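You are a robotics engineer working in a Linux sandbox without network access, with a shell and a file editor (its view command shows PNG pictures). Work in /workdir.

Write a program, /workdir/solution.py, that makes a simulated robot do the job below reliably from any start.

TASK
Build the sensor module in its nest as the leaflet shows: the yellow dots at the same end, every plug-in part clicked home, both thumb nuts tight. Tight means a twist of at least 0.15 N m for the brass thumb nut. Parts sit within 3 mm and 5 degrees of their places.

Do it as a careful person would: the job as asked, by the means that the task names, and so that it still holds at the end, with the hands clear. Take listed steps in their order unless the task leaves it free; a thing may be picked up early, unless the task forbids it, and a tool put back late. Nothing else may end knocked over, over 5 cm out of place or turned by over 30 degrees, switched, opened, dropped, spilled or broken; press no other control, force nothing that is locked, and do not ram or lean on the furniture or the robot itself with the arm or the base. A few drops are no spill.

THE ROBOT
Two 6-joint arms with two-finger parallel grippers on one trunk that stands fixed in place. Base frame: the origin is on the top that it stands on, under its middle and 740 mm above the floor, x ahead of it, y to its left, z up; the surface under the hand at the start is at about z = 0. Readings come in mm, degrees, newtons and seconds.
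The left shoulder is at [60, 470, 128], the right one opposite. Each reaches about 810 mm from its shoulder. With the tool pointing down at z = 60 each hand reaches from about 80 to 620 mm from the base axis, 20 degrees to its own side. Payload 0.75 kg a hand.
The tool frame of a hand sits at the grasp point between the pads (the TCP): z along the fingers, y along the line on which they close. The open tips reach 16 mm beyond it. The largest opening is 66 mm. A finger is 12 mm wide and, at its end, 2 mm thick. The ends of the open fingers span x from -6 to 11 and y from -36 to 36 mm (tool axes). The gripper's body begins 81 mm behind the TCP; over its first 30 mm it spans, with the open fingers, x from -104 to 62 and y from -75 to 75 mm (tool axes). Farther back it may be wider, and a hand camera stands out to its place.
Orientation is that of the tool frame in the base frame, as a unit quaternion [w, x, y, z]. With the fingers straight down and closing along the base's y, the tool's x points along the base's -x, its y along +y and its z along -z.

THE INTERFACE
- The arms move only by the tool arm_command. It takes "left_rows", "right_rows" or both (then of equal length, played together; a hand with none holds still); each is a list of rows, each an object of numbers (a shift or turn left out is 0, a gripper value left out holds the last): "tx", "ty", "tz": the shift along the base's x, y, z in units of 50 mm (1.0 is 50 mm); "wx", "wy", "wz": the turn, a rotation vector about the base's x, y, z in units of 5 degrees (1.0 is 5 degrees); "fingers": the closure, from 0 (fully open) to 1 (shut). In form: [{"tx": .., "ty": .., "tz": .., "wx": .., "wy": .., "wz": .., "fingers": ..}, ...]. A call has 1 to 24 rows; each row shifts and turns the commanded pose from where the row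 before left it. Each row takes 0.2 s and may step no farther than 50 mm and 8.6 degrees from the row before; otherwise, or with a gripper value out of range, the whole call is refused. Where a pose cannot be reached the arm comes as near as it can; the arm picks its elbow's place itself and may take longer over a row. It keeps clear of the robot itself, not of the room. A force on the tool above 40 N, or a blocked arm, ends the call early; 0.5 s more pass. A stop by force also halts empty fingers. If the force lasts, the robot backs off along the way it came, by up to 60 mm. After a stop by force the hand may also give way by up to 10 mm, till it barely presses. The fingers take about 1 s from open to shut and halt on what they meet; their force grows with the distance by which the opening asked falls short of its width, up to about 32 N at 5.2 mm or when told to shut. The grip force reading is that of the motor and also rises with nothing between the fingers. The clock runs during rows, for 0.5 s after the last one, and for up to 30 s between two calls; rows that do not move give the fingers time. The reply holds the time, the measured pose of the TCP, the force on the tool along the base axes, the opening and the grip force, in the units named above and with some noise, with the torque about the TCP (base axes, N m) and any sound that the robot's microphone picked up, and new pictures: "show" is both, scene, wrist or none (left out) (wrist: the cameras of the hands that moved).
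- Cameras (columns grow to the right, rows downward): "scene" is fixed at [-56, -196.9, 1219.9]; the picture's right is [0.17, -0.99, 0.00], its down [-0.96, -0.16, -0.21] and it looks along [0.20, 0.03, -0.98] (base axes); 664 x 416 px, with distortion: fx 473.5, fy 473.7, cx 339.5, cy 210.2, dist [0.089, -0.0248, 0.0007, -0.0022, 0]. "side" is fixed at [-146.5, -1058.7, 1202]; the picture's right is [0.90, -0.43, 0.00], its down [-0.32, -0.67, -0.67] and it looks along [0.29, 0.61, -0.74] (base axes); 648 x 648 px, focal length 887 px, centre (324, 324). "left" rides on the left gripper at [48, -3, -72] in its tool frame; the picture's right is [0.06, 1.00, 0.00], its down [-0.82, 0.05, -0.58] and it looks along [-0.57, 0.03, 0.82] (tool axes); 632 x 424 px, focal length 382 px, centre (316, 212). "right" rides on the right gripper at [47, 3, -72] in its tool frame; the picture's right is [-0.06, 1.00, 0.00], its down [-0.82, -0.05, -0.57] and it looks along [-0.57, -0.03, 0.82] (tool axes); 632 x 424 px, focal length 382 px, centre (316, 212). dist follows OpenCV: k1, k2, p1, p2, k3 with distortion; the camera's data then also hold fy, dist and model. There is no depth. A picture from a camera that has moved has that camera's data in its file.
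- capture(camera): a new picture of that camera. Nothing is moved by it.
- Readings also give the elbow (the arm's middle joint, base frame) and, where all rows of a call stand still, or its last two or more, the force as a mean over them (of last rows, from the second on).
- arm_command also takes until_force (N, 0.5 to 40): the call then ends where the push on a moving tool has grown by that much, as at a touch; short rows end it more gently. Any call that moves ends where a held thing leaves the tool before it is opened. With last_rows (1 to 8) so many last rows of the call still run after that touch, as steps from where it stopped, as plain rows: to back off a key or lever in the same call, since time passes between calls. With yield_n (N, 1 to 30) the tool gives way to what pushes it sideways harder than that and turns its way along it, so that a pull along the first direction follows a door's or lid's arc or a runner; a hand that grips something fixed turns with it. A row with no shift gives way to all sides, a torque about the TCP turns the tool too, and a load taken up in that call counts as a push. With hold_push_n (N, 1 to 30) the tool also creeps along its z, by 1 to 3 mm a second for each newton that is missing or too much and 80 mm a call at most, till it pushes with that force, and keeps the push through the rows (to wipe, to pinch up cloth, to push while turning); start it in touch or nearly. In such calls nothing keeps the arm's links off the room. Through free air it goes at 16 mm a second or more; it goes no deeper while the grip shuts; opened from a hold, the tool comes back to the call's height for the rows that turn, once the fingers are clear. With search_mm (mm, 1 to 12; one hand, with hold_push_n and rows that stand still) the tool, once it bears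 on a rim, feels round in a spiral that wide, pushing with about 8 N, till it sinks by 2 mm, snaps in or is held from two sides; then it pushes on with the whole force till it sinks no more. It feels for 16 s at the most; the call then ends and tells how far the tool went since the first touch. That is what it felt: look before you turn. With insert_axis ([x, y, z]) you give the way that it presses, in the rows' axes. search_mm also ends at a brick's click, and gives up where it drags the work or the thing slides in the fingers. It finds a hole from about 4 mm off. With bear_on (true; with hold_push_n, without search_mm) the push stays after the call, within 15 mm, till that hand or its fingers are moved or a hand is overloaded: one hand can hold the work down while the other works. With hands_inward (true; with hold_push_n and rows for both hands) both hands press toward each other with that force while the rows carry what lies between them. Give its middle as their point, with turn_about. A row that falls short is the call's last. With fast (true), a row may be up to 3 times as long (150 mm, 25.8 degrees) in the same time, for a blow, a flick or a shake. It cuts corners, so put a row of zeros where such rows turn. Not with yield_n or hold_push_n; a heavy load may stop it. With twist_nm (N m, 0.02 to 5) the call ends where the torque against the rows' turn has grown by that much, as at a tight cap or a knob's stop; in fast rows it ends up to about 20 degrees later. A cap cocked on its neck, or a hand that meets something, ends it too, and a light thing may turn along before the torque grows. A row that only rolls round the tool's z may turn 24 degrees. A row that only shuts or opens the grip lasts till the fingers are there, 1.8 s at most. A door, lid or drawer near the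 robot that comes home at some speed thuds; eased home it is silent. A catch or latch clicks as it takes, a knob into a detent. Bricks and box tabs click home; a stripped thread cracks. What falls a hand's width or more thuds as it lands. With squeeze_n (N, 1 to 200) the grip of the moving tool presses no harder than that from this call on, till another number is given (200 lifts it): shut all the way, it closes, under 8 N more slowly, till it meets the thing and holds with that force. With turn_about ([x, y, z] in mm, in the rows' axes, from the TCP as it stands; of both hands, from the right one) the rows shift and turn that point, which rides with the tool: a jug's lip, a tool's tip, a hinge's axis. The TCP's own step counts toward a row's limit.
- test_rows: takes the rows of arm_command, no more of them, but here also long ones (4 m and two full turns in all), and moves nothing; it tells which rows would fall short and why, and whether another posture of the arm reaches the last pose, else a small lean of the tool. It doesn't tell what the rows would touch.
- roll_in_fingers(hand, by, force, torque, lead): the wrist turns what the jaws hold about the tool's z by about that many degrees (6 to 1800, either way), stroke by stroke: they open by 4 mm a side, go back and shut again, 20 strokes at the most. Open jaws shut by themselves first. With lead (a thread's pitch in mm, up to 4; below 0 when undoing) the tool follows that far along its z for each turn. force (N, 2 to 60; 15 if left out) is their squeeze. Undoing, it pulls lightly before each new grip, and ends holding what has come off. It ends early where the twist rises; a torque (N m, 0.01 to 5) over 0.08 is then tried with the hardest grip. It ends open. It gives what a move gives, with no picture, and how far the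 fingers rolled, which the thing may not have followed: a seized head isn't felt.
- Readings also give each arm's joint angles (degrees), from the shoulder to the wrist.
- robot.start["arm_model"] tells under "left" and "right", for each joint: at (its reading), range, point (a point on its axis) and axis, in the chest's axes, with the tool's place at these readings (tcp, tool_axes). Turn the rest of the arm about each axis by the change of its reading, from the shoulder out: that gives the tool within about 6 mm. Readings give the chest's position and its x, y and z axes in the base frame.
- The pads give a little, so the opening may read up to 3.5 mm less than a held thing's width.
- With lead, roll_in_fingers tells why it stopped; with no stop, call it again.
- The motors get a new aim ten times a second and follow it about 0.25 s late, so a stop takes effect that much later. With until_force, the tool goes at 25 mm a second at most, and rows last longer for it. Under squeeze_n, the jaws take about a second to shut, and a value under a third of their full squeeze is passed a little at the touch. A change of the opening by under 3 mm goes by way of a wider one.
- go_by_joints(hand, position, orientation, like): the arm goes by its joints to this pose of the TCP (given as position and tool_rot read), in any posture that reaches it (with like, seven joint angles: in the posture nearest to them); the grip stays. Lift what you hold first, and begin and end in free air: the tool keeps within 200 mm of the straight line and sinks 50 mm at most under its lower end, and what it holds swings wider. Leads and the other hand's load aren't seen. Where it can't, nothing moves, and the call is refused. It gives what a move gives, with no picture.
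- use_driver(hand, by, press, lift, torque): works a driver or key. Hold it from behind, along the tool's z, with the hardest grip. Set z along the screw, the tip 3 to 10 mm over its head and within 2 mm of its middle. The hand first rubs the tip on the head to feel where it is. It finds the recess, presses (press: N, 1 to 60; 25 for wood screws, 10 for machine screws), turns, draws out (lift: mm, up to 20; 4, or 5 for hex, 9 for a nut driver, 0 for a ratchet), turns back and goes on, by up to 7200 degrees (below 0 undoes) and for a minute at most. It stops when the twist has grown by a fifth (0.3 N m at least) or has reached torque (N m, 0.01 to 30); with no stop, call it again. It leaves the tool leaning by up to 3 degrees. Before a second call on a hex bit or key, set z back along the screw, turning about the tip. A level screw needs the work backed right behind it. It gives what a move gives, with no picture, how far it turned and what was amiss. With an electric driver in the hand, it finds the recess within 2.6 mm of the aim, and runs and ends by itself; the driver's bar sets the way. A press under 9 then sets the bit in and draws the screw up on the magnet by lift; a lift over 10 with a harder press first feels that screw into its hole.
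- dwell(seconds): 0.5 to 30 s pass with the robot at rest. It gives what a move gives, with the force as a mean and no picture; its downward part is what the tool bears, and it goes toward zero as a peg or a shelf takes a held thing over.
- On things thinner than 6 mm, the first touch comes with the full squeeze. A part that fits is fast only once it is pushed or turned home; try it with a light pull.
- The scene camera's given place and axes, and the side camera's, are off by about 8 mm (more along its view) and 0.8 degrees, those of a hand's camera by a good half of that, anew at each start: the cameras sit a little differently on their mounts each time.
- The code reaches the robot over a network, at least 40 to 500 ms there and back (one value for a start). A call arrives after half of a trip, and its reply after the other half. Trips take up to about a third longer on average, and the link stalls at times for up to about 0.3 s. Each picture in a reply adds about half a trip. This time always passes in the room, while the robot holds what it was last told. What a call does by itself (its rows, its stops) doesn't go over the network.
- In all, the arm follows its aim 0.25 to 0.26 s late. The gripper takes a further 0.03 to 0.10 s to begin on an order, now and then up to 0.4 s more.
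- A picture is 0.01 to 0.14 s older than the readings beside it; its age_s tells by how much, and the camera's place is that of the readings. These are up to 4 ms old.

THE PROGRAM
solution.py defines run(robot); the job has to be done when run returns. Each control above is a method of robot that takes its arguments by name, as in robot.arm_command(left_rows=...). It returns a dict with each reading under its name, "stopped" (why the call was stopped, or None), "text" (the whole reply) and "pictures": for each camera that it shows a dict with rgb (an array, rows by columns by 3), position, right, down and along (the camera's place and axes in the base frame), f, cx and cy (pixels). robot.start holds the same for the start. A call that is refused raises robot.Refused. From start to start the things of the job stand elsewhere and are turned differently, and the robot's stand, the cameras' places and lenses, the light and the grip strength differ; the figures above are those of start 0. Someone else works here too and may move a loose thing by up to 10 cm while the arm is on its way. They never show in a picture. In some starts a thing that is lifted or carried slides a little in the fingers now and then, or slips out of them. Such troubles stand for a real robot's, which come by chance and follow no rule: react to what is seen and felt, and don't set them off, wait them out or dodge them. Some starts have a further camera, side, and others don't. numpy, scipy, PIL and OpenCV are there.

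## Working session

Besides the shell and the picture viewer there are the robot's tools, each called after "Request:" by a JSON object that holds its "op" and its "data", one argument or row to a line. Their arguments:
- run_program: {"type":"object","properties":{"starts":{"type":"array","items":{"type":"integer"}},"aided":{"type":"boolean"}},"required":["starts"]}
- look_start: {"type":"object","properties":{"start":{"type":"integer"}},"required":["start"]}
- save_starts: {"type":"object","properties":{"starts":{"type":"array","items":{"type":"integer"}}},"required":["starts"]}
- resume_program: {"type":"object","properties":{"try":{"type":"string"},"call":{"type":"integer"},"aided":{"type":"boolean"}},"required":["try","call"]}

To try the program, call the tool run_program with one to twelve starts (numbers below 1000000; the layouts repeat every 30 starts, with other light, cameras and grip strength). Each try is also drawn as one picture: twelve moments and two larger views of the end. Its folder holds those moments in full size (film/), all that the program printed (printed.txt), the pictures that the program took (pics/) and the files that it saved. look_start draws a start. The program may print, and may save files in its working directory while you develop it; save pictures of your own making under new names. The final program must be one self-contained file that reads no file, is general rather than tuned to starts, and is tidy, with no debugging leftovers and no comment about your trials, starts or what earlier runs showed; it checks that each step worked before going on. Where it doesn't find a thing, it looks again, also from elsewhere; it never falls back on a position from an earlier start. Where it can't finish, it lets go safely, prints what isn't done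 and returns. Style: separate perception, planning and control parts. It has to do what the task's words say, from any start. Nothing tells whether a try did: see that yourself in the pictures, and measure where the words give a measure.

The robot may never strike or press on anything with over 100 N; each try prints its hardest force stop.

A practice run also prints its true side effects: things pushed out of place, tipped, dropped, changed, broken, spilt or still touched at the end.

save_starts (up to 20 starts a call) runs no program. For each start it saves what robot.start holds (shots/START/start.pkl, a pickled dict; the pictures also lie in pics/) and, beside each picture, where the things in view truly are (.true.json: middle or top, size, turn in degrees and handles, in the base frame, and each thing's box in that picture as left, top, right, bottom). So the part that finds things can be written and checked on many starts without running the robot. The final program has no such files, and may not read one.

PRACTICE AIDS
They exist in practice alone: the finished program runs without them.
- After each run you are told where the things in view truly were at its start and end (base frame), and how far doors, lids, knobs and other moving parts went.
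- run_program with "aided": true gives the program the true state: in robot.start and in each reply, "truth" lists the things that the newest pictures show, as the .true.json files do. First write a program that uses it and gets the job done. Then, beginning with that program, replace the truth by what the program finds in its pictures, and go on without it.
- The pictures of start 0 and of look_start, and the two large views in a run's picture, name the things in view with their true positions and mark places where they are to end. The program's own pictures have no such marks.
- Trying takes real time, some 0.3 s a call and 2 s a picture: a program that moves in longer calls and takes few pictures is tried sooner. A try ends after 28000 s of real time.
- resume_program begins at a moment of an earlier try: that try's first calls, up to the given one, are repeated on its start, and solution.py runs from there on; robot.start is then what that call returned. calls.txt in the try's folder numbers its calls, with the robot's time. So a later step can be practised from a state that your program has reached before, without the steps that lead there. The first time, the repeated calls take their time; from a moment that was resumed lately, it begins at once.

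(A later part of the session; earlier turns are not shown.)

```bash
cd /workdir; cat src/c1* src/c2* src/c5*
```

```text
# =============================================================================
# Perception: fitting a solid's outline to the edges in a picture
# =============================================================================

class View:
    """A pinhole picture with the camera's pose; `hidden` marks what the fingers cover."""

    def __init__(self, rgb, frame, focal, centre):
        self.rgb, self.frame, self.focal = rgb, frame, focal
        self.centre = np.asarray(centre, float) - 0.5
        self.smooth = cv2.GaussianBlur(rgb.astype(np.float32), (0, 0), 0.7)
        self.hidden = np.zeros(rgb.shape[:2], bool)

    @property
    def eye(self):
        return self.frame[:3, 3]

    def depth(self, points):
        return (np.asarray(points, float) - self.eye) @ self.frame[:3, 2]

    def project(self, points):
        local = (np.asarray(points, float) - self.eye) @ self.frame[:3, :3]
        return local[..., :2] / np.maximum(local[..., 2:], 1.0) * self.focal + self.centre

    def rays(self, pixels):
        """The directions of sight, scaled to unit depth."""
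        flat = (np.asarray(pixels, float) - self.centre) / self.focal
        return np.concatenate([flat, np.ones_like(flat[..., :1])], -1) @ self.frame[:3, :3].T

    def at_height(self, pixels, height):
        rays = self.rays(pixels)
        return self.eye + rays * ((height - self.eye[2]) / np.minimum(rays[..., 2:], -1e-3))

    def sees(self, pixels, border=3):
        rows, columns = self.hidden.shape
        u, v = np.moveaxis(np.round(pixels).astype(int), -1, 0)
        inside = (u >= border) & (u < columns - border) & (v >= border) & (v < rows - border)
        return inside & ~self.hidden[v.clip(0, rows - 1), u.clip(0, columns - 1)]

    def colours(self, pixels):
        maps = np.asarray(pixels, np.float32).reshape(-1, pixels.shape[-2], 2)
        values = cv2.remap(self.smooth, maps, None, cv2.INTER_LINEAR, borderMode=cv2.BORDER_REPLICATE)
        return values.reshape(*pixels.shape[:-1], 3)


def cast(things, eye, rays):
    """Depth, shaded colour, gloss and thing number of what each ray meets first."""
    depth = np.full(len(rays), np.inf)
    colour = np.tile(np.array(BENCH, float), (len(rays), 1))
    gloss = np.zeros(len(rays), bool)
    owner = np.full(len(rays), -1)
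    for number, thing in enumerate(things):
        solid, frame = thing.solid, thing.frame
        hit, piece, normal = solid.cast(apply(inverse(frame), eye), rays @ frame[:3, :3])
        nearer = hit < depth
        shade = thing.light * (0.6 + 0.4 * (normal[nearer] @ frame[2, :3]).clip(0, 1))
        depth[nearer], owner[nearer] = hit[nearer], number
        colour[nearer] = solid.colour[piece[nearer]] * shade[:, None]
        gloss[nearer] = solid.gloss[piece[nearer]]
    return depth, colour, gloss, owner


def contrast(after, before):
    """A colour step as brightness and (weighted) hue terms that don't depend on the lighting."""
    step = np.log((after + 20) / (before + 20))
    brightness = step.mean(-1, keepdims=True)
    return np.concatenate([brightness, 2.5 * (step - brightness)], -1)


@dataclass
class Outline:
    """Points on a thing's visible edges, with the colour step expected across each."""
    points: np.ndarray
    pixels: np.ndarray
    normals: np.ndarray
    steps: np.ndarray
    gloss: np.ndarray
    pieces: np.ndarray


def image_normals(view, points, tangents):
    along = unit(view.project(points + 0.1 * tangents) - view.project(points))
    return along[:, ::-1] * [1, -1]


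def outline(view, thing, others=(), spacing=5.0):
    """The edges of a thing that should show in the view, with the other things around it."""
    frame = thing.frame
    points, tangents, pieces = thing.solid.edges(apply(inverse(frame), view.eye), spacing / view.focal)
    world = apply(frame, points)
    pixels = view.project(world)
    keep = view.sees(pixels) & (view.depth(world) > 20)
    points, pieces, world, pixels = points[keep], pieces[keep], world[keep], pixels[keep]
    normals = image_normals(view, world, tangents[keep] @ frame[:3, :3].T)
    probes = np.concatenate([pixels, pixels + 1.5 * normals, pixels - 1.5 * normals])
    depth, colour, gloss, _ = cast([thing, *others], view.eye, view.rays(probes))
    colour, gloss = colour.reshape(3, -1, 3), gloss.reshape(3, -1)
    steps = contrast(colour[1], colour[2])
    gloss = gloss[1] | gloss[2]
    steps[gloss, 0] *= 0.3
    keep = (depth[:len(pixels)] > view.depth(world) - 0.3) & (np.linalg.norm(steps, axis=1) > 0.2)
    return Outline(points[keep], pixels[keep], normals[keep], steps[keep], gloss[keep], pieces[keep])


def edge_candidates(view, line, reach, count=4):
    """For each outline point, the offsets of the best matching edges across it and their quality."""
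    offsets = np.arange(-reach - 3, reach + 4)
    tangents = line.normals[:, None, ::-1] * [-1, 1]
    across = line.pixels[:, None] + offsets[:, None] * line.normals[:, None]
    profile = sum(view.colours(across + aside * tangents) for aside in (-1.5, 0, 1.5)) / 3
    trust = np.ones_like(line.steps)
    trust[line.gloss, 0] = 0.3
    size = np.linalg.norm(line.steps, axis=1, keepdims=True)
    way = line.steps / size
    channel = way[:, :1] * trust[:, :1] / 3 + 2.5 * way[:, 1:]
    signal = np.einsum("nsc,nc->ns", profile, channel / (profile.mean(1) + 20))
    slope = signal[:, 2:] - signal[:, :-2]
    before, at, after = slope[:, 1:-3], slope[:, 2:-2], slope[:, 3:-1]
    steps = contrast(profile[:, 5:-1], profile[:, 1:-5]) * trust[:, None]
    matched = np.einsum("nsc,nc->ns", steps, way).clip(0)
    quality = (matched / (0.6 * size)).clip(0, 1) * (matched / (np.linalg.norm(steps, axis=2) + 0.03)) ** 2
    quality *= (at >= before) & (at > after) & view.sees(across[:, 3:-3])
    quality *= np.sqrt((at / (at.max(1, keepdims=True) + 1e-6)).clip(0, 1) * 0.8 + 0.2)
    place = offsets[3:-3] + (0.5 * (before - after) / np.minimum(before - 2 * at + after, -1e-6)).clip(-1, 1)
    best = np.argsort(-quality, axis=1)[:, :count]
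    return np.take_along_axis(place, best, 1), np.take_along_axis(quality, best, 1)


@dataclass
class Fit:
    """A fitted pose, the share of its outline that the picture confirms, and how well it is known."""
    frame: np.ndarray
    support: float = 0.0
    count: int = 0
    information: np.ndarray = field(default_factory=lambda: np.zeros((6, 6)))


def align(view, trace, frame, spread, pivot, reaches):
    """Moves a pose until the outline that `trace` gives for it lies on the picture's edges.

    `spread` tells how far the pose may be off, as shifts and turns in the frame `pivot`.
    """
    twist, prior = np.zeros(6), np.diag(1 / np.square(np.asarray(spread, float)))
    local = inverse(pivot) @ frame
    fit = Fit(frame)
    for reach in reaches:
        line = trace(pivot @ twist_pose(twist) @ local, max(4.0, reach / 2))
        if len(line.points) < 8:
            return Fit(frame)
        places, quality = edge_candidates(view, line, reach)
        points = apply(local, line.points)

        def offsets(at):
            return ((view.project(apply(pivot @ twist_pose(at), points)) - line.pixels) * line.normals).sum(1)

        jacobian = np.stack([offsets(twist + 0.01 * axis) - offsets(twist) for axis in np.eye(6)], 1) / 0.01
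        for width in np.geomspace(reach / 1.5, max(0.8, reach / 6), 7):
            misses = places - offsets(twist)[:, None]
            weights = quality ** 2 * np.exp(-0.5 * (misses / width) ** 2)
            weights /= weights.sum(1, keepdims=True) + 0.15
            weights /= 4 * max(width, 1.0) ** 2
            information = jacobian.T * weights.sum(1) @ jacobian
            twist = twist + np.linalg.solve(information + prior, jacobian.T @ (weights * misses).sum(1) - prior @ twist)
        near = np.exp(-0.5 * ((places - offsets(twist)[:, None]) / 1.3) ** 2)
        fit = Fit(pivot @ twist_pose(twist) @ local, float((quality * near).max(1).mean()), len(points), information)
    return fit


def overlapping(view, thing, others, margin=15):
    """Those of the other things that show near a thing in the picture."""
    def bounds(of):
        pixels = view.project(of.corners)
        return pixels.min(0), pixels.max(0)

    low, high = bounds(thing)
    return [other for other, (begin, end) in ((other, bounds(other)) for other in others if other is not thing)
            if (begin < high + margin).all() and (end > low - margin).all()]


def fit_thing(view, thing, spread, others=(), pivot=None, reaches=(12, 6, 4)):
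    others = overlapping(view, thing, others)
    return align(view, lambda at, spacing: outline(view, thing.at(at), others, spacing), thing.frame,
                 spread, pose(thing.middle) if pivot is None else pivot, reaches)


def search(view, line, reach, turns=(0,)):
    """The swing about the eye that brings an outline, up to `reach` pixels off, onto the picture."""
    if len(line.points) < 8:
        return np.eye(4)
    shrink = 3
    span = reach // shrink + 1
    small = cv2.resize(view.smooth, None, fx=1 / shrink, fy=1 / shrink, interpolation=cv2.INTER_AREA)
    small = contrast(cv2.GaussianBlur(small, (0, 0), 0.8), 0.0)
    slopes = 3 * np.concatenate(np.gradient(small, axis=(1, 0)), 2)
    slopes[cv2.resize(view.hidden.astype(np.uint8), slopes.shape[1::-1]) > 0] = 0
    pad = 2 * span + 20
    slopes = np.pad(slopes, ((pad, pad), (pad, pad), (0, 0)))
    chosen = slice(None, None, len(line.points) // 250 + 1)
    steps = line.steps[chosen] / (line.steps[chosen] ** 2).sum(1, keepdims=True)
    middle = line.pixels.mean(0)
    best = -1.0, np.zeros(2), 0.0
    for angle in turns:
        spin = turn(Z * angle)[:2, :2]
        cells = np.round(((line.pixels[chosen] - middle) @ spin.T + middle - 1) / shrink).astype(int) + pad
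        score = np.zeros((2 * span + 1, 2 * span + 1), np.float32)
        for (u, v), normal, step in zip(cells, line.normals[chosen] @ spin.T, steps):
            window = slopes[v - span:v + span + 1, u - span:u + span + 1]
            if window.shape[:2] == score.shape:
                score += (window @ np.outer(normal, step).ravel().astype(np.float32)).clip(0, 0.7)
        if score.max() > best[0]:
            best = score.max(), (np.array(np.unravel_index(score.argmax(), score.shape))[::-1] - span) * shrink, angle
    was, now = unit(view.rays(middle)), unit(view.rays(middle + best[1]))
    return pose(view.eye, swing(was, now) @ turn(was * best[2])) @ pose(-view.eye)
# =============================================================================
# Perception: the fingers in the hand camera's picture
# =============================================================================

OPEN, TIP = 66.0, 16.0
TIP_SPAN = (-1.05, 8.75)
PAD = np.array([sum(TIP_SPAN) / 2, 0, TIP - 4.9])


def finger_corners(width, side, back):
    """The corners of a finger's cross section, `back` mm behind its tip, in the tool frame."""
    far, near = TIP_SPAN[0] - 0.366 * back, TIP_SPAN[1] + 0.2 * back
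    inner, outer = width / 2 - 0.12 + 0.102 * back, width / 2 + 2.02 + 0.437 * back
    return np.array([[x, side * y, TIP - back] for x in (far, near) for y in (inner, outer)])


def finger_outline(view, frame, width):
    points, tangents = [], []
    for side in (1, -1):
        tip, base = finger_corners(width, side, 0), finger_corners(width, side, 50)
        for begin, end, shares in ((base[0], tip[0], np.linspace(0, 0.97, 36)),
                                   (tip[0], tip[2], np.linspace(0.15, 0.85, 10)),
                                   (tip[3], base[3], np.linspace(0.03, 0.7, 30))):
            points.append(begin + shares[:, None] * (end - begin))
            tangents.append(np.tile(side * unit(end - begin), (len(shares), 1)))
    points, tangents = np.concatenate(points), np.concatenate(tangents)
    pixels = view.project(apply(frame, points))
    normals = image_normals(view, apply(frame, points), tangents @ frame[:3, :3].T)
    keep = view.sees(pixels, 6)
    steps = np.tile(contrast(np.array(BENCH, float), np.array([30.0, 32, 36])) * [1, 0.3, 0.3, 0.3], (keep.sum(), 1))
    return Outline(points[keep], pixels[keep], normals[keep], steps, np.zeros(keep.sum(), bool), None)


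def fit_mount(view, width, doubt=1.0):
    """The camera's true pose in the tool frame, from the fingers' outline in a view given in that frame."""
    spread = doubt * np.array([4, 3, 4, 0.3, 0.3, 0.3])
    fit = align(view, lambda at, _: finger_outline(view, at, width), np.eye(4), spread,
                pose(view.eye), (40, 20, 8, 4) if doubt >= 1 else (8, 4))
    fit.frame = inverse(fit.frame) @ view.frame
    return fit


def hide_fingers(view, tool, width, margin=3):
    mask = np.zeros(view.hidden.shape, np.uint8)
    for side in (1, -1):
        near, far = finger_corners(width, side, 0), finger_corners(width, side, 66)
        knuckle = [[x, side * (width / 2 + y), z] for x in (20, 33.5) for y in (5, 34) for z in (-36, -52)]
        for corners in (np.vstack([near, far]), np.vstack([knuckle, far])):
            pixels = view.project(apply(tool, corners)).clip(-5000, 5000)
            cv2.fillConvexPoly(mask, cv2.convexHull(np.round(pixels).astype(np.int32)), 1)
    view.hidden = cv2.dilate(mask, np.ones((2 * margin + 1, 2 * margin + 1), np.uint8)) > 0


def camera_frame(picture):
    axes = np.array([picture["right"], picture["down"], picture["along"]]).T
    return pose(picture["position"], Rotation.from_matrix(axes).as_matrix())


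class Shot:
    """A hand camera's picture with the readings that go with it."""

    def __init__(self, arm, picture, reading, width):
        self.arm, self.picture, self.reading, self.width = arm, picture, reading, width

    @property
    def tool(self):
        return self.arm.kinematics.forward(self.reading + self.arm.offsets)

    def view_from(self, frame):
        picture, gain = self.picture, self.arm.gain
        clipped = ((picture["rgb"].astype(np.float32) - 236) / 14).clip(0, 1)
        glare = clipped * clipped[..., :1] * (235 - 255 * gain).clip(0)
        return View(picture["rgb"] * gain + glare, frame, picture["f"], (picture["cx"], picture["cy"]))

    def view(self):
        """The picture as seen from where the camera is now believed to have been."""
        view = self.view_from(self.tool @ self.arm.mount)
        hide_fingers(view, self.tool, self.width)
        return view


def calibrate_camera(arm, shots):
    """Sets an arm's white balance from the bench's blue and its camera's mount from the fingers."""
    pixels = np.concatenate([shot.picture["rgb"][::6, ::6].reshape(-1, 3) for shot in shots]).astype(float)
    red, green, blue = pixels.T + 1
    bench = (blue > 1.3 * red) & (green > 1.1 * red) & (blue > 1.05 * green) & (blue > 70)
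    if bench.sum() > 500:
        arm.gain = (BENCH / np.median(pixels[bench], axis=0)).astype(np.float32)
    fits = sorted((fit_mount(shot.view_from(arm.given_mount), shot.width) for shot in shots), key=lambda fit: -fit.support)
    steps = [difference(fit.frame, arm.given_mount) for fit in fits[:5] if fit.support > 0.75 * fits[0].support]
    arm.mount = stepped(arm.given_mount, np.median(steps, axis=0))
# =============================================================================
# Perception: the small parts
# =============================================================================

KINDS_OF_COLOUR = {"red": ("red card",), "blue": ("blue card",), "green": ("plug",),
                   "warm": ("fuse", "nut", "yellow card"), "white": ("spacer", "relay")}
ROUND = ("spacer", "nut")
FAN = np.array([[np.cos(a), np.sin(a)] for a in np.radians(np.arange(0, 360, 15))]).T


def resting_turns(kind):
    """The ways in which a small part can rest: its turn, the yaw after which it looks the same, and the rarity."""
    upright, side, end, head = np.eye(3), turn(Y * 90), turn(X * 90), turn(Y * 180)
    if kind == "spacer":
        return [(upright, 15, 0), (side, 180, 1)]
    if kind == "nut":
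        return [(upright, 15, 0), (head, 15, 3), (side, 360, 2), (turn(Y * 51), 360, 2)]
    if kind == "fuse":
        return [(side, 360, 0), (upright, 180, 5), (end, 360, 5), (head, 180, 5)]
    return [(upright, 180, 0), (side, 360, 1), (end, 360, 1), (head, 180, 3)]


def resting(kind, rotation, x, y, floor):
    """The pose of a part with its middle over a place and its lowest corner on a floor."""
    solid = SHAPES[kind]
    middle = rotation @ solid.middle
    return pose((x - middle[0], y - middle[1], floor - (solid.corners @ rotation[2]).min()), rotation)


def floor_under(point, things):
    return TRAY_TOP if any(t.kind == "tray" and t.distance([*point[:2], 4])[0] < 0 for t in things) else 0.0


@dataclass
class Blob:
    colour: str
    pixels: np.ndarray
    place: np.ndarray
    floor: float
    range: float


def find_blobs(view, large):
    """Patches of a part's colour and size that none of the large things accounts for."""
    masks, blobs = colour_masks(view.smooth), []
    for colour in KINDS_OF_COLOUR:
        mask = cv2.morphologyEx((masks[colour] & ~view.hidden).astype(np.uint8), cv2.MORPH_OPEN, np.ones((2, 2), np.uint8))
        count, labels, stats, centres = cv2.connectedComponentsWithStats(
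            cv2.morphologyEx(mask, cv2.MORPH_CLOSE, np.ones((5, 5), np.uint8)))
        for label in np.flatnonzero(stats[1:, 4] >= 12) + 1:
            floor = floor_under(view.at_height(centres[label], 18.0), large)
            place = view.at_height(centres[label], floor + 10.0)
            scale = view.depth(place) / view.focal
            if not (50 < stats[label, 4] * scale ** 2 < 1900 and stats[label, 2:4].max() * scale < 62):
                continue
            pixels = np.argwhere(labels == label)[:, ::-1]
            hiding = [thing for thing in large if thing.kind != "tray"]
            covered = cast(hiding, view.eye, view.rays(pixels[::len(pixels) // 30 + 1]))[3] >= 0
            ring = np.round(view.project(place * [1, 1, 0] + 36 * np.c_[FAN.T, 0 * FAN[0]])).astype(int)
            ring = ring[view.sees(ring)]
            if covered.mean() < 0.6 and (floor > 0 or masks["bench"][ring[:, 1], ring[:, 0]].sum() > 0.3 * len(ring)):
                whole = view.sees(pixels[:, None] + 2 * CUBE[::2, :2]).all()
                slant = max(angle_between(view.eye - place, Z) - 35, 0)
                blobs.append(Blob(colour, pixels, place, floor, norm(view.eye - place) + 10 * slant + 500 * (not whole)))
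    return blobs


def guesses(view, blob, kind):
    """For each way of resting, the poses whose coloured outline is most like the blob: misfit, rarity and thing."""
    solid = SHAPES[kind]
    coloured = np.concatenate([hull for hull, piece in zip(solid.hulls, solid.pieces)
                               if piece.colour == solid.pieces[0].colour])
    extents = (blob.pixels @ FAN).max(0) + 0.5
    for rotation, period, rarity in resting_turns(kind):
        ranked = []
        for yaw in range(0, period, 15):
            frame = resting(kind, turn(Z * yaw) @ rotation, *blob.place[:2], blob.floor)
            misses = extents - (view.project(apply(frame, coloured)) @ FAN).max(0)
            shift = FAN @ misses * 2 / len(misses)
            middle = apply(frame, solid.middle)
            frame = shifted(frame, view.at_height(view.project(middle) + shift, middle[2]) - middle)
            ranked.append((np.std(misses - shift @ FAN) + 0.3 * abs(misses.mean()), yaw, frame))
        ranked.sort(key=lambda entry: entry[0])
        taken = []
        for miss, yaw, frame in ranked:
            if len(taken) < max(period // 90, 1) and all(abs(wrapped(yaw - other, period)) > 50 for other in taken):
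                taken.append(yaw)
                yield miss * view.depth(blob.place) / view.focal, rarity, Thing(kind, frame)


def unlikeness(view, thing, others, pixels):
    """How badly the picture agrees at these pixels with the thing being there; each face has its own shading."""
    _, colour, gloss, owner = cast([thing, *others], view.eye, view.rays(pixels))
    steps = contrast(view.smooth[pixels[:, 1], pixels[:, 0]], colour)
    faces = np.unique((colour / 12).round() @ [1, 32, 1024], return_inverse=True)[1]
    means = np.stack([np.bincount(faces, step) for step in steps.T], 1) / np.bincount(faces)[:, None]
    leeway = np.where(owner[:, None] == 0, [0.35, 0.3, 0.2, 0.45], [0.25, 0.1, 0.1, 0.1])
    leeway[gloss, 0] = 0.7
    steps -= 0.9 * means[faces].clip(-leeway, leeway)
    return float((np.linalg.norm(steps, axis=1) - 0.08).clip(0, 0.6).mean())


def surroundings(view, middle, radius):
    size = radius * view.focal / view.depth(middle)
    steps = np.linspace(-size, size, 36)
    grid = np.stack(np.meshgrid(steps, steps), -1).reshape(-1, 2)
    pixels = np.round(grid[np.hypot(*grid.T) <= size] + view.project(middle)).astype(int)
    return pixels[view.sees(pixels)]


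RESTING, LEANING = (4, 4, 0.7, 0.7, 0.7, 10), (4, 4, 4, 7, 7, 5)


def identify(view, blob, others, kinds=None, tries=10):
    """The part that a blob most likely is, in its likeliest pose."""
    options = sorted((guess for kind in kinds or KINDS_OF_COLOUR[blob.colour] for guess in guesses(view, blob, kind)),
                     key=lambda guess: guess[0] + 0.3 * guess[1])
    others = overlapping(view, options[0][2], others, 30)
    pixels = surroundings(view, blob.place, norm(options[0][2].solid.high - options[0][2].solid.low) / 2 + 1)
    results = []
    for miss, rarity, thing in options[:tries]:
        if miss < 2 * options[0][0] + 1.5:
            fit = fit_thing(view, thing, RESTING, others, reaches=(6, 4))
            thing = Thing(thing.kind, fit.frame)
            thing.doubt = unlikeness(view, thing, others, pixels) + 0.08 * (1 - fit.support) + 0.01 * rarity
            thing.seen_from = blob.range
            results.append(thing)
    return min(results, key=lambda thing: thing.doubt)


def refit(view, thing, others):
    """A part's exact pose in a near view: resting as it was, or leaning if the picture says so."""
    flat = fit_thing(view, thing, RESTING, others, reaches=(18, 9, 5, 4))
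    leaning = fit_thing(view, thing.at(flat.frame), LEANING, others, reaches=(10, 6, 4))
    if leaning.support < flat.support + 0.04 or angle_between(leaning.frame[2, :3], flat.frame[2, :3]) < 3:
        return flat
    sight = thing.middle - view.eye
    sunk = thing.corners[:, 2].min() - thing.at(leaning.frame).corners[:, 2].min()
    leaning.frame = shifted(leaning.frame, sight * max(sunk, 0) / sight[2])
    return leaning


HELD_FAST, SLID = (0.6, 0.2, 0.4, 0.4, 0.5, 0.6), (4.0, 0.4, 4.0, 2.0, 10.0, 4.0)


def fit_in_hand(view, thing, tool, others):
    """A held part's pose: where the fingers took it, unless the picture shows that it has slid or turned."""
    pivot = tool @ pose(PAD)
    fast = fit_thing(view, thing, HELD_FAST, others, pivot, (8, 5, 4))
    slid = fit_thing(view, thing, SLID, others, pivot, (24, 12, 6, 4))
    for shift, angle in ((6, 0), (0, 20), (0, -20), (12, 0), (4, 40), (4, -40)):
        if max(fast.support, slid.support) < 0.3:
            guess = shifted(pivot @ pose(rotation=turn(Y * angle)) @ inverse(pivot) @ thing.frame, -Z * shift)
            other = fit_thing(view, thing.at(guess), SLID, others, pivot, (24, 12, 6, 4))
            slid = other if other.support > slid.support + 0.05 else slid
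    apart = np.linalg.norm(view.project(thing.at(slid.frame).corners) - view.project(thing.at(fast.frame).corners), axis=1)
    return slid if slid.support > fast.support + (0.07 if apart.mean() > 3.5 else 0.2) else fast
```

```bash
cd /workdir; cat src/c3* src/c4* src/c6* src/d1* src/d2*
```

```text
# =============================================================================
# Perception: colours, and the large things as seen from above
# =============================================================================

AREA_LOW, AREA_HIGH = np.array([-200.0, -860.0]), np.array([800.0, 860.0])


def colour_masks(rgb):
    """Sorts white-balanced colours into the classes that the things of the job have."""
    hue, saturation, value = np.moveaxis(cv2.cvtColor(rgb.astype(np.float32), cv2.COLOR_RGB2HSV), -1, 0)
    vivid = (saturation > 0.42) & (saturation * value > 22)
    blue = (hue > 195) & (hue < 245)
    return {"bench": blue & (saturation > 0.27) & (saturation < 0.62) & (value > 62),
            "dark": (value < 105) & (saturation < 0.25),
            "light": (value >= 105) & (saturation < 0.25),
            "clear": (hue > 150) & (hue < 235) & (saturation > 0.05) & (saturation < 0.3) & (value > 85),
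            "white": (value >= 112) & (saturation < 0.2),
            "red": vivid & ((hue < 14) | (hue > 340)),
            "warm": (saturation > 0.35) & (saturation * value > 14) & (hue >= 14) & (hue < 75),
            "green": (saturation > 0.3) & (saturation * value > 16) & (hue > 100) & (hue < 170),
            "blue": blue & (hue > 214) & (saturation > 0.62) & (value > 70)}


class Mosaic:
    """The share of the views that show each colour class at each place of a level plane."""

    CELL = 4.0

    def __init__(self, views, height):
        xs, ys = (np.arange(low, high, self.CELL) for low, high in zip(AREA_LOW, AREA_HIGH))
        self.points = np.stack([*np.meshgrid(xs, ys, indexing="ij"), np.full((len(xs), len(ys)), float(height))], -1)
        self.share, total = {}, np.full(self.points.shape[:2], 1e-6)
        for view in views:
            pixels = view.project(self.points)
            steepness = -unit(self.points - view.eye)[..., 2]
            weight = view.sees(pixels) * (view.depth(self.points) > 20) * steepness ** 4
            total += weight
            for name, mask in colour_masks(view.colours(pixels)).items():
                self.share[name] = self.share.get(name, 0) + weight * mask
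        self.share = {name: (share / total).astype(np.float32) for name, share in self.share.items()}
        self.seen = total > 1e-3

    def under(self, thing, margin):
        local = apply(inverse(thing.frame), self.points)[..., :2]
        return ((local > thing.solid.low[:2] - margin) & (local < thing.solid.high[:2] + margin)).all(-1)

    def rectangles(self, inside, outside, length, width, yaws=range(0, 180, 5), open_behind=False):
        """The likeliest places and turns of a rectangle of one look on a ground of another, the best first."""
        reach = int((np.hypot(length, width) / 2 + 24) / self.CELL)
        grid = np.stack(np.meshgrid(*[np.arange(-reach, reach + 1) * self.CELL] * 2, indexing="ij"), -1)
        scores = []
        for yaw in yaws:
            local = grid @ turn(Z * yaw)[:2, :2]
            beyond = (np.abs(local) - [length / 2, width / 2]).max(-1)
            core, ring = beyond < 0, (beyond > 2) & (beyond < 24) & ~(open_behind & (local[..., 0] > 0))
            scores.append(sum(cv2.filter2D(share, -1, (kernel / kernel.sum()).astype(np.float32), borderType=0)
                              for share, kernel in ((inside, core), (outside, ring))))
        best = np.max(scores, 0)
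        while best.max() > 0.5:
            cell = np.unravel_index(best.argmax(), best.shape)
            yield flat_pose(*self.points[cell][:2], 0, yaws[np.argmax([score[cell] for score in scores])])
            best[np.linalg.norm(self.points - self.points[cell], axis=2) < length / 2] = -np.inf


def coverage(view, thing):
    """How much of a thing's top the view has in sight, weighted by its size in the picture."""
    solid = thing.solid
    grid = np.stack(np.meshgrid(*np.linspace(solid.low, solid.high, 9).T[:2], solid.high[2]), -1).reshape(-1, 3)
    points = apply(thing.frame, grid)
    depth = view.depth(points)
    return float((view.sees(view.project(points)) * (depth > 20) / np.maximum(depth, 250)).mean() * view.focal)


def locate(view, thing, others=(), reach=70, spread=(15, 15, 15, 5, 5, 5), turns=range(-8, 9, 2)):
    """Fits a thing whose place in the picture is only roughly known."""
    others = overlapping(view, thing, others)
    frame = search(view, outline(view, thing, others, 7), reach, turns) @ thing.frame
    return fit_thing(view, Thing(thing.kind, frame), spread, others, reaches=(14, 8, 5, 4))


# kind: height at which it is looked for, its colours, the size of that patch, the turns that it may have
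LARGE = {"nest": (12, ("light",), 350, 100, (0, 180)), "tray": (8, ("dark",), 209, 219, (0, 90, 180, 270)),
         "board": (4, ("green",), 180, 46, (0, 180)), "cover": (30, ("clear",), 230, 66, (0,))}


def find_large(kind, views, known=(), spread=(15, 15, 15, 5, 5, 5)):
    """The best fit of a large thing and the view that gave it, leaving out the places of known things."""
    height, colours, length, width, turns = LARGE[kind]
    mosaic = Mosaic(views, height)
    inside = sum(mosaic.share[name] for name in colours)
    for other in known:
        inside[mosaic.under(other, 5)] = 0
    best = Fit(np.eye(4)), None
    for place in itertools.islice(mosaic.rectangles(inside, mosaic.share["bench"] - inside, length, width), 3):
        for yaw in turns:
            thing = Thing(kind, place @ flat_pose(0, 0, 0, yaw) @ pose(-SHAPES[kind].middle * [1, 1, 0]))
            view = max(views, key=lambda view: coverage(view, thing))
            fit = locate(view, thing, known, 45, spread)
            if fit.count > 100 and fit.support > best[0].support:
                best = fit, view
        if best[0].support > 0.55:
            break
    return best


def find_leaflet(ground, known):
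    """The leaflet, by the light strip that it shows along its foot."""
    light = ground.share["light"].copy()
    for other in known:
        light[ground.under(other, 15)] = 0
    places = ground.rectangles(light, ground.share["bench"] - light, 50, 420, range(-45, 46, 3), open_behind=True)
    place = next(places, None)
    return None if place is None else Thing("leaflet", place @ pose(-27 * X))
# =============================================================================
# Perception: the joints' true zeros, from views of the nest
# =============================================================================

def levelled(frame):
    return flat_pose(*frame[:2, 3], 0, heading(frame[:3, 0]))


class Calibration:
    """Finds the joint offsets of both arms, and the nest's place, that make all views of it agree."""

    OFFSET_SPREAD = np.array([1.2, 0.4, 0.4, 2.5, 2.5, 2.5])
    VIEW_SPREAD = np.array([0.5, 0.5, 0.6, 0.35, 0.35, 0.12])

    def __init__(self, arms):
        self.arms, self.sightings, self.nest = arms, [], None

    def add(self, shot, fit):
        """Takes in a fit of the nest made with the present offsets."""
        middle = fit.frame @ pose(SHAPES["nest"].middle)
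        doubt = np.linalg.inv(fit.information + 1e-4 * np.eye(6)) + np.diag(self.VIEW_SPREAD ** 2)
        self.sightings.append((shot, inverse(shot.tool) @ middle, np.linalg.cholesky(np.linalg.inv(doubt)).T))
        if self.nest is None:
            self.nest = levelled(fit.frame)

    def misses(self, unknowns):
        offsets = dict(zip(self.arms, unknowns[:12].reshape(2, 6)))
        middle = flat_pose(*unknowns[12:14], 0, unknowns[14]) @ pose(SHAPES["nest"].middle)
        rows = [weights @ difference(shot.arm.kinematics.forward(shot.reading + offsets[shot.arm]) @ seen, middle)
                for shot, seen, weights in self.sightings]
        return np.concatenate(rows + [offset / self.OFFSET_SPREAD for offset in offsets.values()])

    def solve(self):
        start = np.r_[self.arms[0].offsets, self.arms[1].offsets, self.nest[:2, 3], heading(self.nest[:3, 0])]
        start = least_squares(self.misses, start, max_nfev=6).x
        unknowns = least_squares(self.misses, start, loss="soft_l1", f_scale=2.0, max_nfev=8).x
        self.arms[0].offsets, self.arms[1].offsets = unknowns[:12].reshape(2, 6)
        self.nest = flat_pose(*unknowns[12:14], 0, unknowns[14])
# =============================================================================
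# Perception: what is known of the bench
# =============================================================================

class Bench:
    """The fixtures, the loose things and those that are built in already."""

    def __init__(self, arms):
        self.shoulders = [arm.kinematics.shoulder * [1, 1, 0] for arm in arms]
        self.fixtures = [Thing("mast", np.eye(4))] + [Thing("arm base", pose(place)) for place in self.shoulders]
        self.loose, self.built = [], []
        self.bare = self.clutter = None

    @property
    def things(self):
        return self.fixtures + self.built + self.loose

    @property
    def large(self):
        return self.fixtures + self.built + [thing for thing in self.loose if thing.kind in LARGE]

    def without(self, *some):
        return [thing for thing in self.things if not any(thing is other for other in some)]

    def of_kind(self, kind):
        return [thing for thing in self.loose if thing.kind == kind]

    def built_in(self, kind):
        return next((thing for thing in self.built if thing.kind == kind), None)

    def replace(self, kind, things):
        self.loose = [thing for thing in self.loose if thing.kind != kind] + things

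    def note_large(self, kind, views):
        known = [thing for thing in self.large if thing.kind != kind]
        spread = (15, 15, 8, 8, 8, 5) if kind == "board" else (15, 15, 2, 0.5, 0.5, 5)
        fit, view = find_large(kind, views, known, spread)
        if fit.support > 0.3:
            self.replace(kind, [Thing(kind, fit.frame if kind == "board" else levelled(fit.frame))])

    def note_ground(self, views):
        """Finds the leaflet, the bare parts of the bench and dark things that have no model."""
        ground = Mosaic(views, 0)
        leaflet = find_leaflet(ground, self.large)
        self.fixtures += [leaflet] if leaflet else []
        self.bare = ground.share["bench"] > 0.6
        dark = ground.share["dark"] > 0.7
        for thing in self.large:
            dark[ground.under(thing, 30)] = False
        self.clutter = 16 * ndimage.binary_opening(dark, np.ones((2, 2))).astype(np.uint8)

    def note_parts(self, views):
        """Takes in the small parts that the views show, unless they are known from a better view."""
        order = list(KINDS_OF_COLOUR)
        sightings = [(view, blob) for view in views for blob in find_blobs(view, self.large)
                     if min(norm(blob.place - place) for place in self.shoulders) < 700]
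        for view, blob in sorted(sightings, key=lambda pair: (order.index(pair[1].colour), pair[1].range)):
            sight = view.eye + np.outer(view.depth(blob.place) + np.arange(-24, 25, 4), view.rays(blob.pixels.mean(0)))
            near = [thing for thing in self.loose if thing.kind not in LARGE and thing.distance(sight).min() < 6]
            stale = [thing for thing in near if thing.kind in KINDS_OF_COLOUR[blob.colour] and blob.range < 0.8 * thing.seen_from]
            if len(stale) < len(near) and not stale:
                continue
            thing = identify(view, blob, self.without(*stale))
            if thing.doubt < 0.45:
                self.loose = [other for other in self.loose if other not in stale] + [thing]
# =============================================================================
# Planning: the arm's kinematics
# =============================================================================

JOINTS = [0, 1, 3, 4, 5, 6]


class Kinematics:
    """One arm as its motors read it: waist, shoulder, elbow and a roll-pitch-roll wrist."""

    RESERVE = np.array([[2, -2], [2, -2], [22, -2], [2, -2], [8, -2], [2, -2]])

    def __init__(self, start, side):
        model = start["arm_model"][side]
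        points = np.array(model["point"])[JOINTS]
        at = np.array(model["at"])[JOINTS]
        way = float(np.sign(model["axis"][0][2]))
        self.signs = np.array([way, 1, 1, way, 1, way])
        self.shoulder = points[1] + np.round(start["chest position"])
        upper = points[2] - points[1]
        self.upper = norm(upper)
        self.crank = float(np.degrees(np.arcsin(
            upper @ turn(Z * way * at[0])[:, 0] / self.upper))) - at[1]
        self.fore = norm(points[4] - points[2])
        self.hand = norm(np.array(model["tcp"]) - points[4])
        self.limits = np.array(model["range"])[JOINTS] + [1.0, -1.0]
        self.limits[2] = 11.0, 148.0
        self.limits[4, 0] = 6.0

    def chain(self, joints):
        """The elbow's and the wrist's place, the joints' axes and the tool's pose."""
        q = np.asarray(joints) * self.signs
        waist = turn(Z * q[0])
        elbow = self.shoulder + self.upper * (waist @ turn(Y * (q[1] + self.crank))[:, 2])
        fore = waist @ turn(Y * (q[1] + q[2]))
        wrist = elbow + self.fore * fore[:, 2]
        rolled = fore @ turn(Z * q[3])
        rotation = rolled @ turn(Y * q[4]) @ turn(Z * q[5])
        axes = np.array([Z, waist[:, 1], waist[:, 1], fore[:, 2], rolled[:, 1], rotation[:, 2]])
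        tool = pose(wrist + self.hand * rotation[:, 2], rotation)
        return elbow, wrist, axes * self.signs[:, None], tool

    def forward(self, joints):
        return self.chain(joints)[3]

    def jacobian(self, joints):
        """The tool's shift (mm) and turn (degrees) for a degree at each joint."""
        elbow, wrist, axes, tool = self.chain(joints)
        levers = tool[:3, 3] - np.array([self.shoulder, self.shoulder, elbow, wrist, wrist, wrist])
        return np.vstack([np.radians(np.cross(axes, levers)).T, axes.T])

    def solve(self, tool, reserve=1.0):
        """The elbow-up joint angles for a pose, or None; plans keep a reserve to the joints' limits."""
        wrist = tool[:3, 3] - self.hand * tool[:3, 2] - self.shoulder
        cosine = (wrist @ wrist - self.upper ** 2 - self.fore ** 2) / (2 * self.upper * self.fore)
        if abs(cosine) > 1:
            return None
        bend = np.arccos(cosine)
        lean = np.arctan2(np.hypot(wrist[0], wrist[1]), wrist[2]) - np.arctan2(
            self.fore * np.sin(bend), self.upper + self.fore * cosine)
        waist = heading(wrist)
        rest = (turn(Z * waist) @ turn(Y * np.degrees(lean + bend))).T @ tool[:3, :3]
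        joints = self.signs * [
            waist, np.degrees(lean) - self.crank, np.degrees(bend) + self.crank,
            heading(rest[:, 2]), angle_between(rest[:, 2], Z), heading([-rest[2, 0], rest[2, 1]])]
        return joints if self.room(joints, reserve) >= 0 else None

    def room(self, joints, reserve=1.0):
        """How far the nearest joint is from its limit."""
        low, high = (self.limits + reserve * self.RESERVE).T
        return float(min((joints - low).min(), (high - joints).min()))

    def weight(self, joints):
        """The torque (N m) that the links' weight puts on each joint."""
        elbow, wrist, axes, tool = self.chain(joints)
        pivots = np.array([self.shoulder, self.shoulder, elbow, wrist, wrist, wrist])
        links = ((0.3 * self.shoulder + 0.7 * elbow, 7.7, 2), ((elbow + wrist) / 2, 7.2, 4),
                 (wrist + tool[:3, :3] @ [-5, 0, 75], 7.4, 6))
        torques = np.zeros(6)
        for centre, load, count in links:
            levers = (centre - pivots[:count]) / 1000
            torques[:count] += load * (axes[:count, 1] * levers[:, 0] - axes[:count, 0] * levers[:, 1])
        return torques
# =============================================================================
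# Planning: room for the hand
# =============================================================================

def face_points(a, b, c, gap):
    """A grid of points on the parallelogram with the corner a and its neighbours b and c."""
    a, b, c = np.array([a, b, c], float)
    u, v = (np.linspace(0, 1, int(norm(end - a) / gap) + 2) for end in (b, c))
    return (a + u[:, None, None] * (b - a) + v[:, None] * (c - a)).reshape(-1, 3)


PASSING_HEIGHT = 105.0
BODY_POINTS = np.concatenate([
    face_points((-104, -32, -86), (-104, 32, -86), (-30, -32, -84), 15),
    face_points((-104, -32, -110), (-104, 32, -110), (-100, -32, -135), 20),
    face_points((-30, -76, -81), (-30, 76, -81), (36, -76, -81), 20),
    face_points((61, -18, -62), (61, 18, -62), (34, -18, -81), 12),
    face_points((70, -18, -78), (70, 18, -78), (60, -18, -108), 14),
    face_points((-45, -45, -200), (-45, 45, -200), (45, -45, -200), 45)])


@functools.lru_cache(maxsize=None)
def finger_points(width, opening):
    """Points on the fingers in all places between two openings, in the tool frame."""
    points = []
    for side, back in itertools.product((1, -1), (0, 3, 7, 12, 18, 26, 36, 50, 66)):
        inner, outer = finger_corners(width, side, back), finger_corners(opening, side, back)
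        points.append(face_points(inner[0], inner[2], outer[1], 3.5 + back / 6))
    return np.concatenate(points)


class Terrain:
    """How high things stand over each square millimetre, as they are and widened by some margins."""

    MARGINS = (0, 2, 4, 7, 11, 16)
    TALL = 255

    def __init__(self, things, unknown=None):
        heights = np.zeros((AREA_HIGH - AREA_LOW).astype(int), np.uint8)
        hulls = [apply(thing.frame, hull) for thing in things for hull in thing.solid.hulls]
        for hull in sorted(hulls, key=lambda hull: hull[:, 2].max()):
            corners = np.round(4 * (hull[:, :2] - AREA_LOW)[:, ::-1]).astype(np.int32)
            cv2.fillConvexPoly(heights, cv2.convexHull(corners), round(min(hull[:, 2].max(), self.TALL)), shift=2)
        if unknown is not None:
            heights = np.maximum(heights, cv2.resize(unknown, heights.shape[::-1], interpolation=cv2.INTER_NEAREST))
        layers = [heights]
        for more in np.diff(self.MARGINS):
            layers.append(cv2.dilate(layers[-1], cv2.getStructuringElement(cv2.MORPH_ELLIPSE, (2 * more + 1,) * 2)))
        self.layers = np.array(layers)

    def heights(self, points):
        """The heights under points, one row for each margin."""
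        cells = (points[:, :2] - AREA_LOW + 0.5).astype(int).clip(0, np.array(self.layers.shape[1:]) - 1)
        heights = self.layers[:, cells[:, 0], cells[:, 1]].astype(float)
        heights[heights == self.TALL] = np.inf
        return heights

    def margin(self, points):
        """The widest margin by which all the points clear everything; below zero if they don't."""
        clear = int((self.heights(points) <= points[:, 2]).all(1).sum())
        return self.MARGINS[clear - 1] if clear else -1

    def room(self, tool, width, opening):
        """The margin that the hand has at a pose."""
        body = self.margin(apply(tool, BODY_POINTS) - 6 * Z) - 4
        return min(self.margin(apply(tool, finger_points(width, opening))), 2 * body)


def arm_points(kinematics, joints, carried):
    """Points on the underside of the forearm, the hand and what it carries."""
    elbow, wrist, _, tool = kinematics.chain(joints)
    fingers = finger_points(OPEN, OPEN)[::6]
    return np.vstack([np.linspace(elbow, wrist, 10) - 40 * Z, apply(tool, np.vstack([BODY_POINTS, fingers, carried]))])


def leeway(kinematics, joints, terrain, carried):
    """The margin that the arm and its load have in a posture."""
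    load = apply(kinematics.forward(joints), carried) - kinematics.shoulder
    if (np.hypot(load[:, 0], load[:, 1]) < 105).any():
        return -1
    return terrain.margin(arm_points(kinematics, joints, carried) - 10 * Z)


def drawn_back(kinematics, joints, radius, height):
    """A posture with the same waist and roll, but with the hand upright, high and no farther out than `radius`."""
    reach = np.clip(norm((kinematics.forward(joints)[:3, 3] - kinematics.shoulder)[:2]), min(radius, 300), radius)
    posture = kinematics.solve(pose(kinematics.shoulder * [1, 1, 0] + [reach, 0, height], tool_down()))
    posture[[0, 5]] = joints[[0, 5]]
    return posture


def route(kinematics, begin, end, terrain, carried):
    """A path of joint angles between two raised postures that keeps clear of everything."""
    @functools.lru_cache(maxsize=None)
    def margin(first, last):
        count = int(np.abs(np.subtract(last, first)) @ [0.5, 0.5, 0.5, 0.2, 0.2, 0.2]) + 2
        return min(leeway(kinematics, joints, terrain, carried) for joints in np.linspace(first, last, count + 1)[1:])

    def paths():
        yield [end]
        for radius, height in ((480, 180), (380, 200), (300, 230), (220, 280)):
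            first, last = (drawn_back(kinematics, joints, radius, height) for joints in (begin, end))
            yield from ([last, end], [first, end], [first, last, end])
            for roll in (begin[5], end[5], -90.0, 90.0):
                yield [first, np.r_[first[:5], roll], np.r_[last[:5], roll], last, end]

    most = min(leeway(kinematics, joints, terrain, carried) for joints in (begin, end))
    for needed in (min(most, 11), min(most, 2)):
        for path in paths():
            if all(margin(tuple(a), tuple(b)) >= max(needed, 0) for a, b in zip([begin, *path], path)):
                return path
    raise Setback("there is no free way for the hand")


def overhead(kinematics, tool, carried, least=0.0):
    """A posture above a pose: so high that the fingers and their load pass over the module, if that can be reached."""
    lowest = apply(tool, np.vstack([finger_points(OPEN, OPEN), carried]))[:, 2].min()
    for lift in np.linspace(max(PASSING_HEIGHT - lowest, least), 0, 12):
        joints = kinematics.solve(shifted(tool, Z * lift), reserve=0.3 * (lift > 0))
        if joints is not None:
            return joints
    raise Setback(f"{tool[:3, 3].round()} is out of reach")


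def viewpoint(arm, target, distance, terrain, spin=None, azimuth=None, carried=np.zeros((0, 3))):
    """A posture from which the hand's camera looks steeply at a place, or None.

    `spin` is the roll that the wrist should have, `azimuth` the direction in which the camera should look.
    """
    kinematics, options = arm.kinematics, []
    sight = unit([-0.4, 0, 1])
    bearing = heading(target - kinematics.shoulder)
    for roll, lean in itertools.product(range(-150, 180, 30), range(-30, 60, 10)):
        rotation = tool_down(bearing, lean) @ turn(Z * roll)
        tool = pose(target - rotation @ (arm.mount[:3, 3] + distance * sight), rotation)
        slant, joints = angle_between(rotation @ sight, -Z), kinematics.solve(tool)
        if joints is not None and slant < 42:
            cost = (abs(slant - 24) / 10) ** 2 + abs(lean) / 30
            cost += np.abs(joints - arm.joints)[3:].max() / 60 if spin is None else abs(roll - spin) / 20
            cost += 0 if azimuth is None else abs(wrapped(heading(rotation @ sight) - azimuth)) / 15
            options.append((cost, joints))
    for _, joints in sorted(options, key=lambda option: option[0]):
        if terrain.margin(arm_points(kinematics, joints, carried) - 20 * Z) >= 16:
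            return joints
    return None
```

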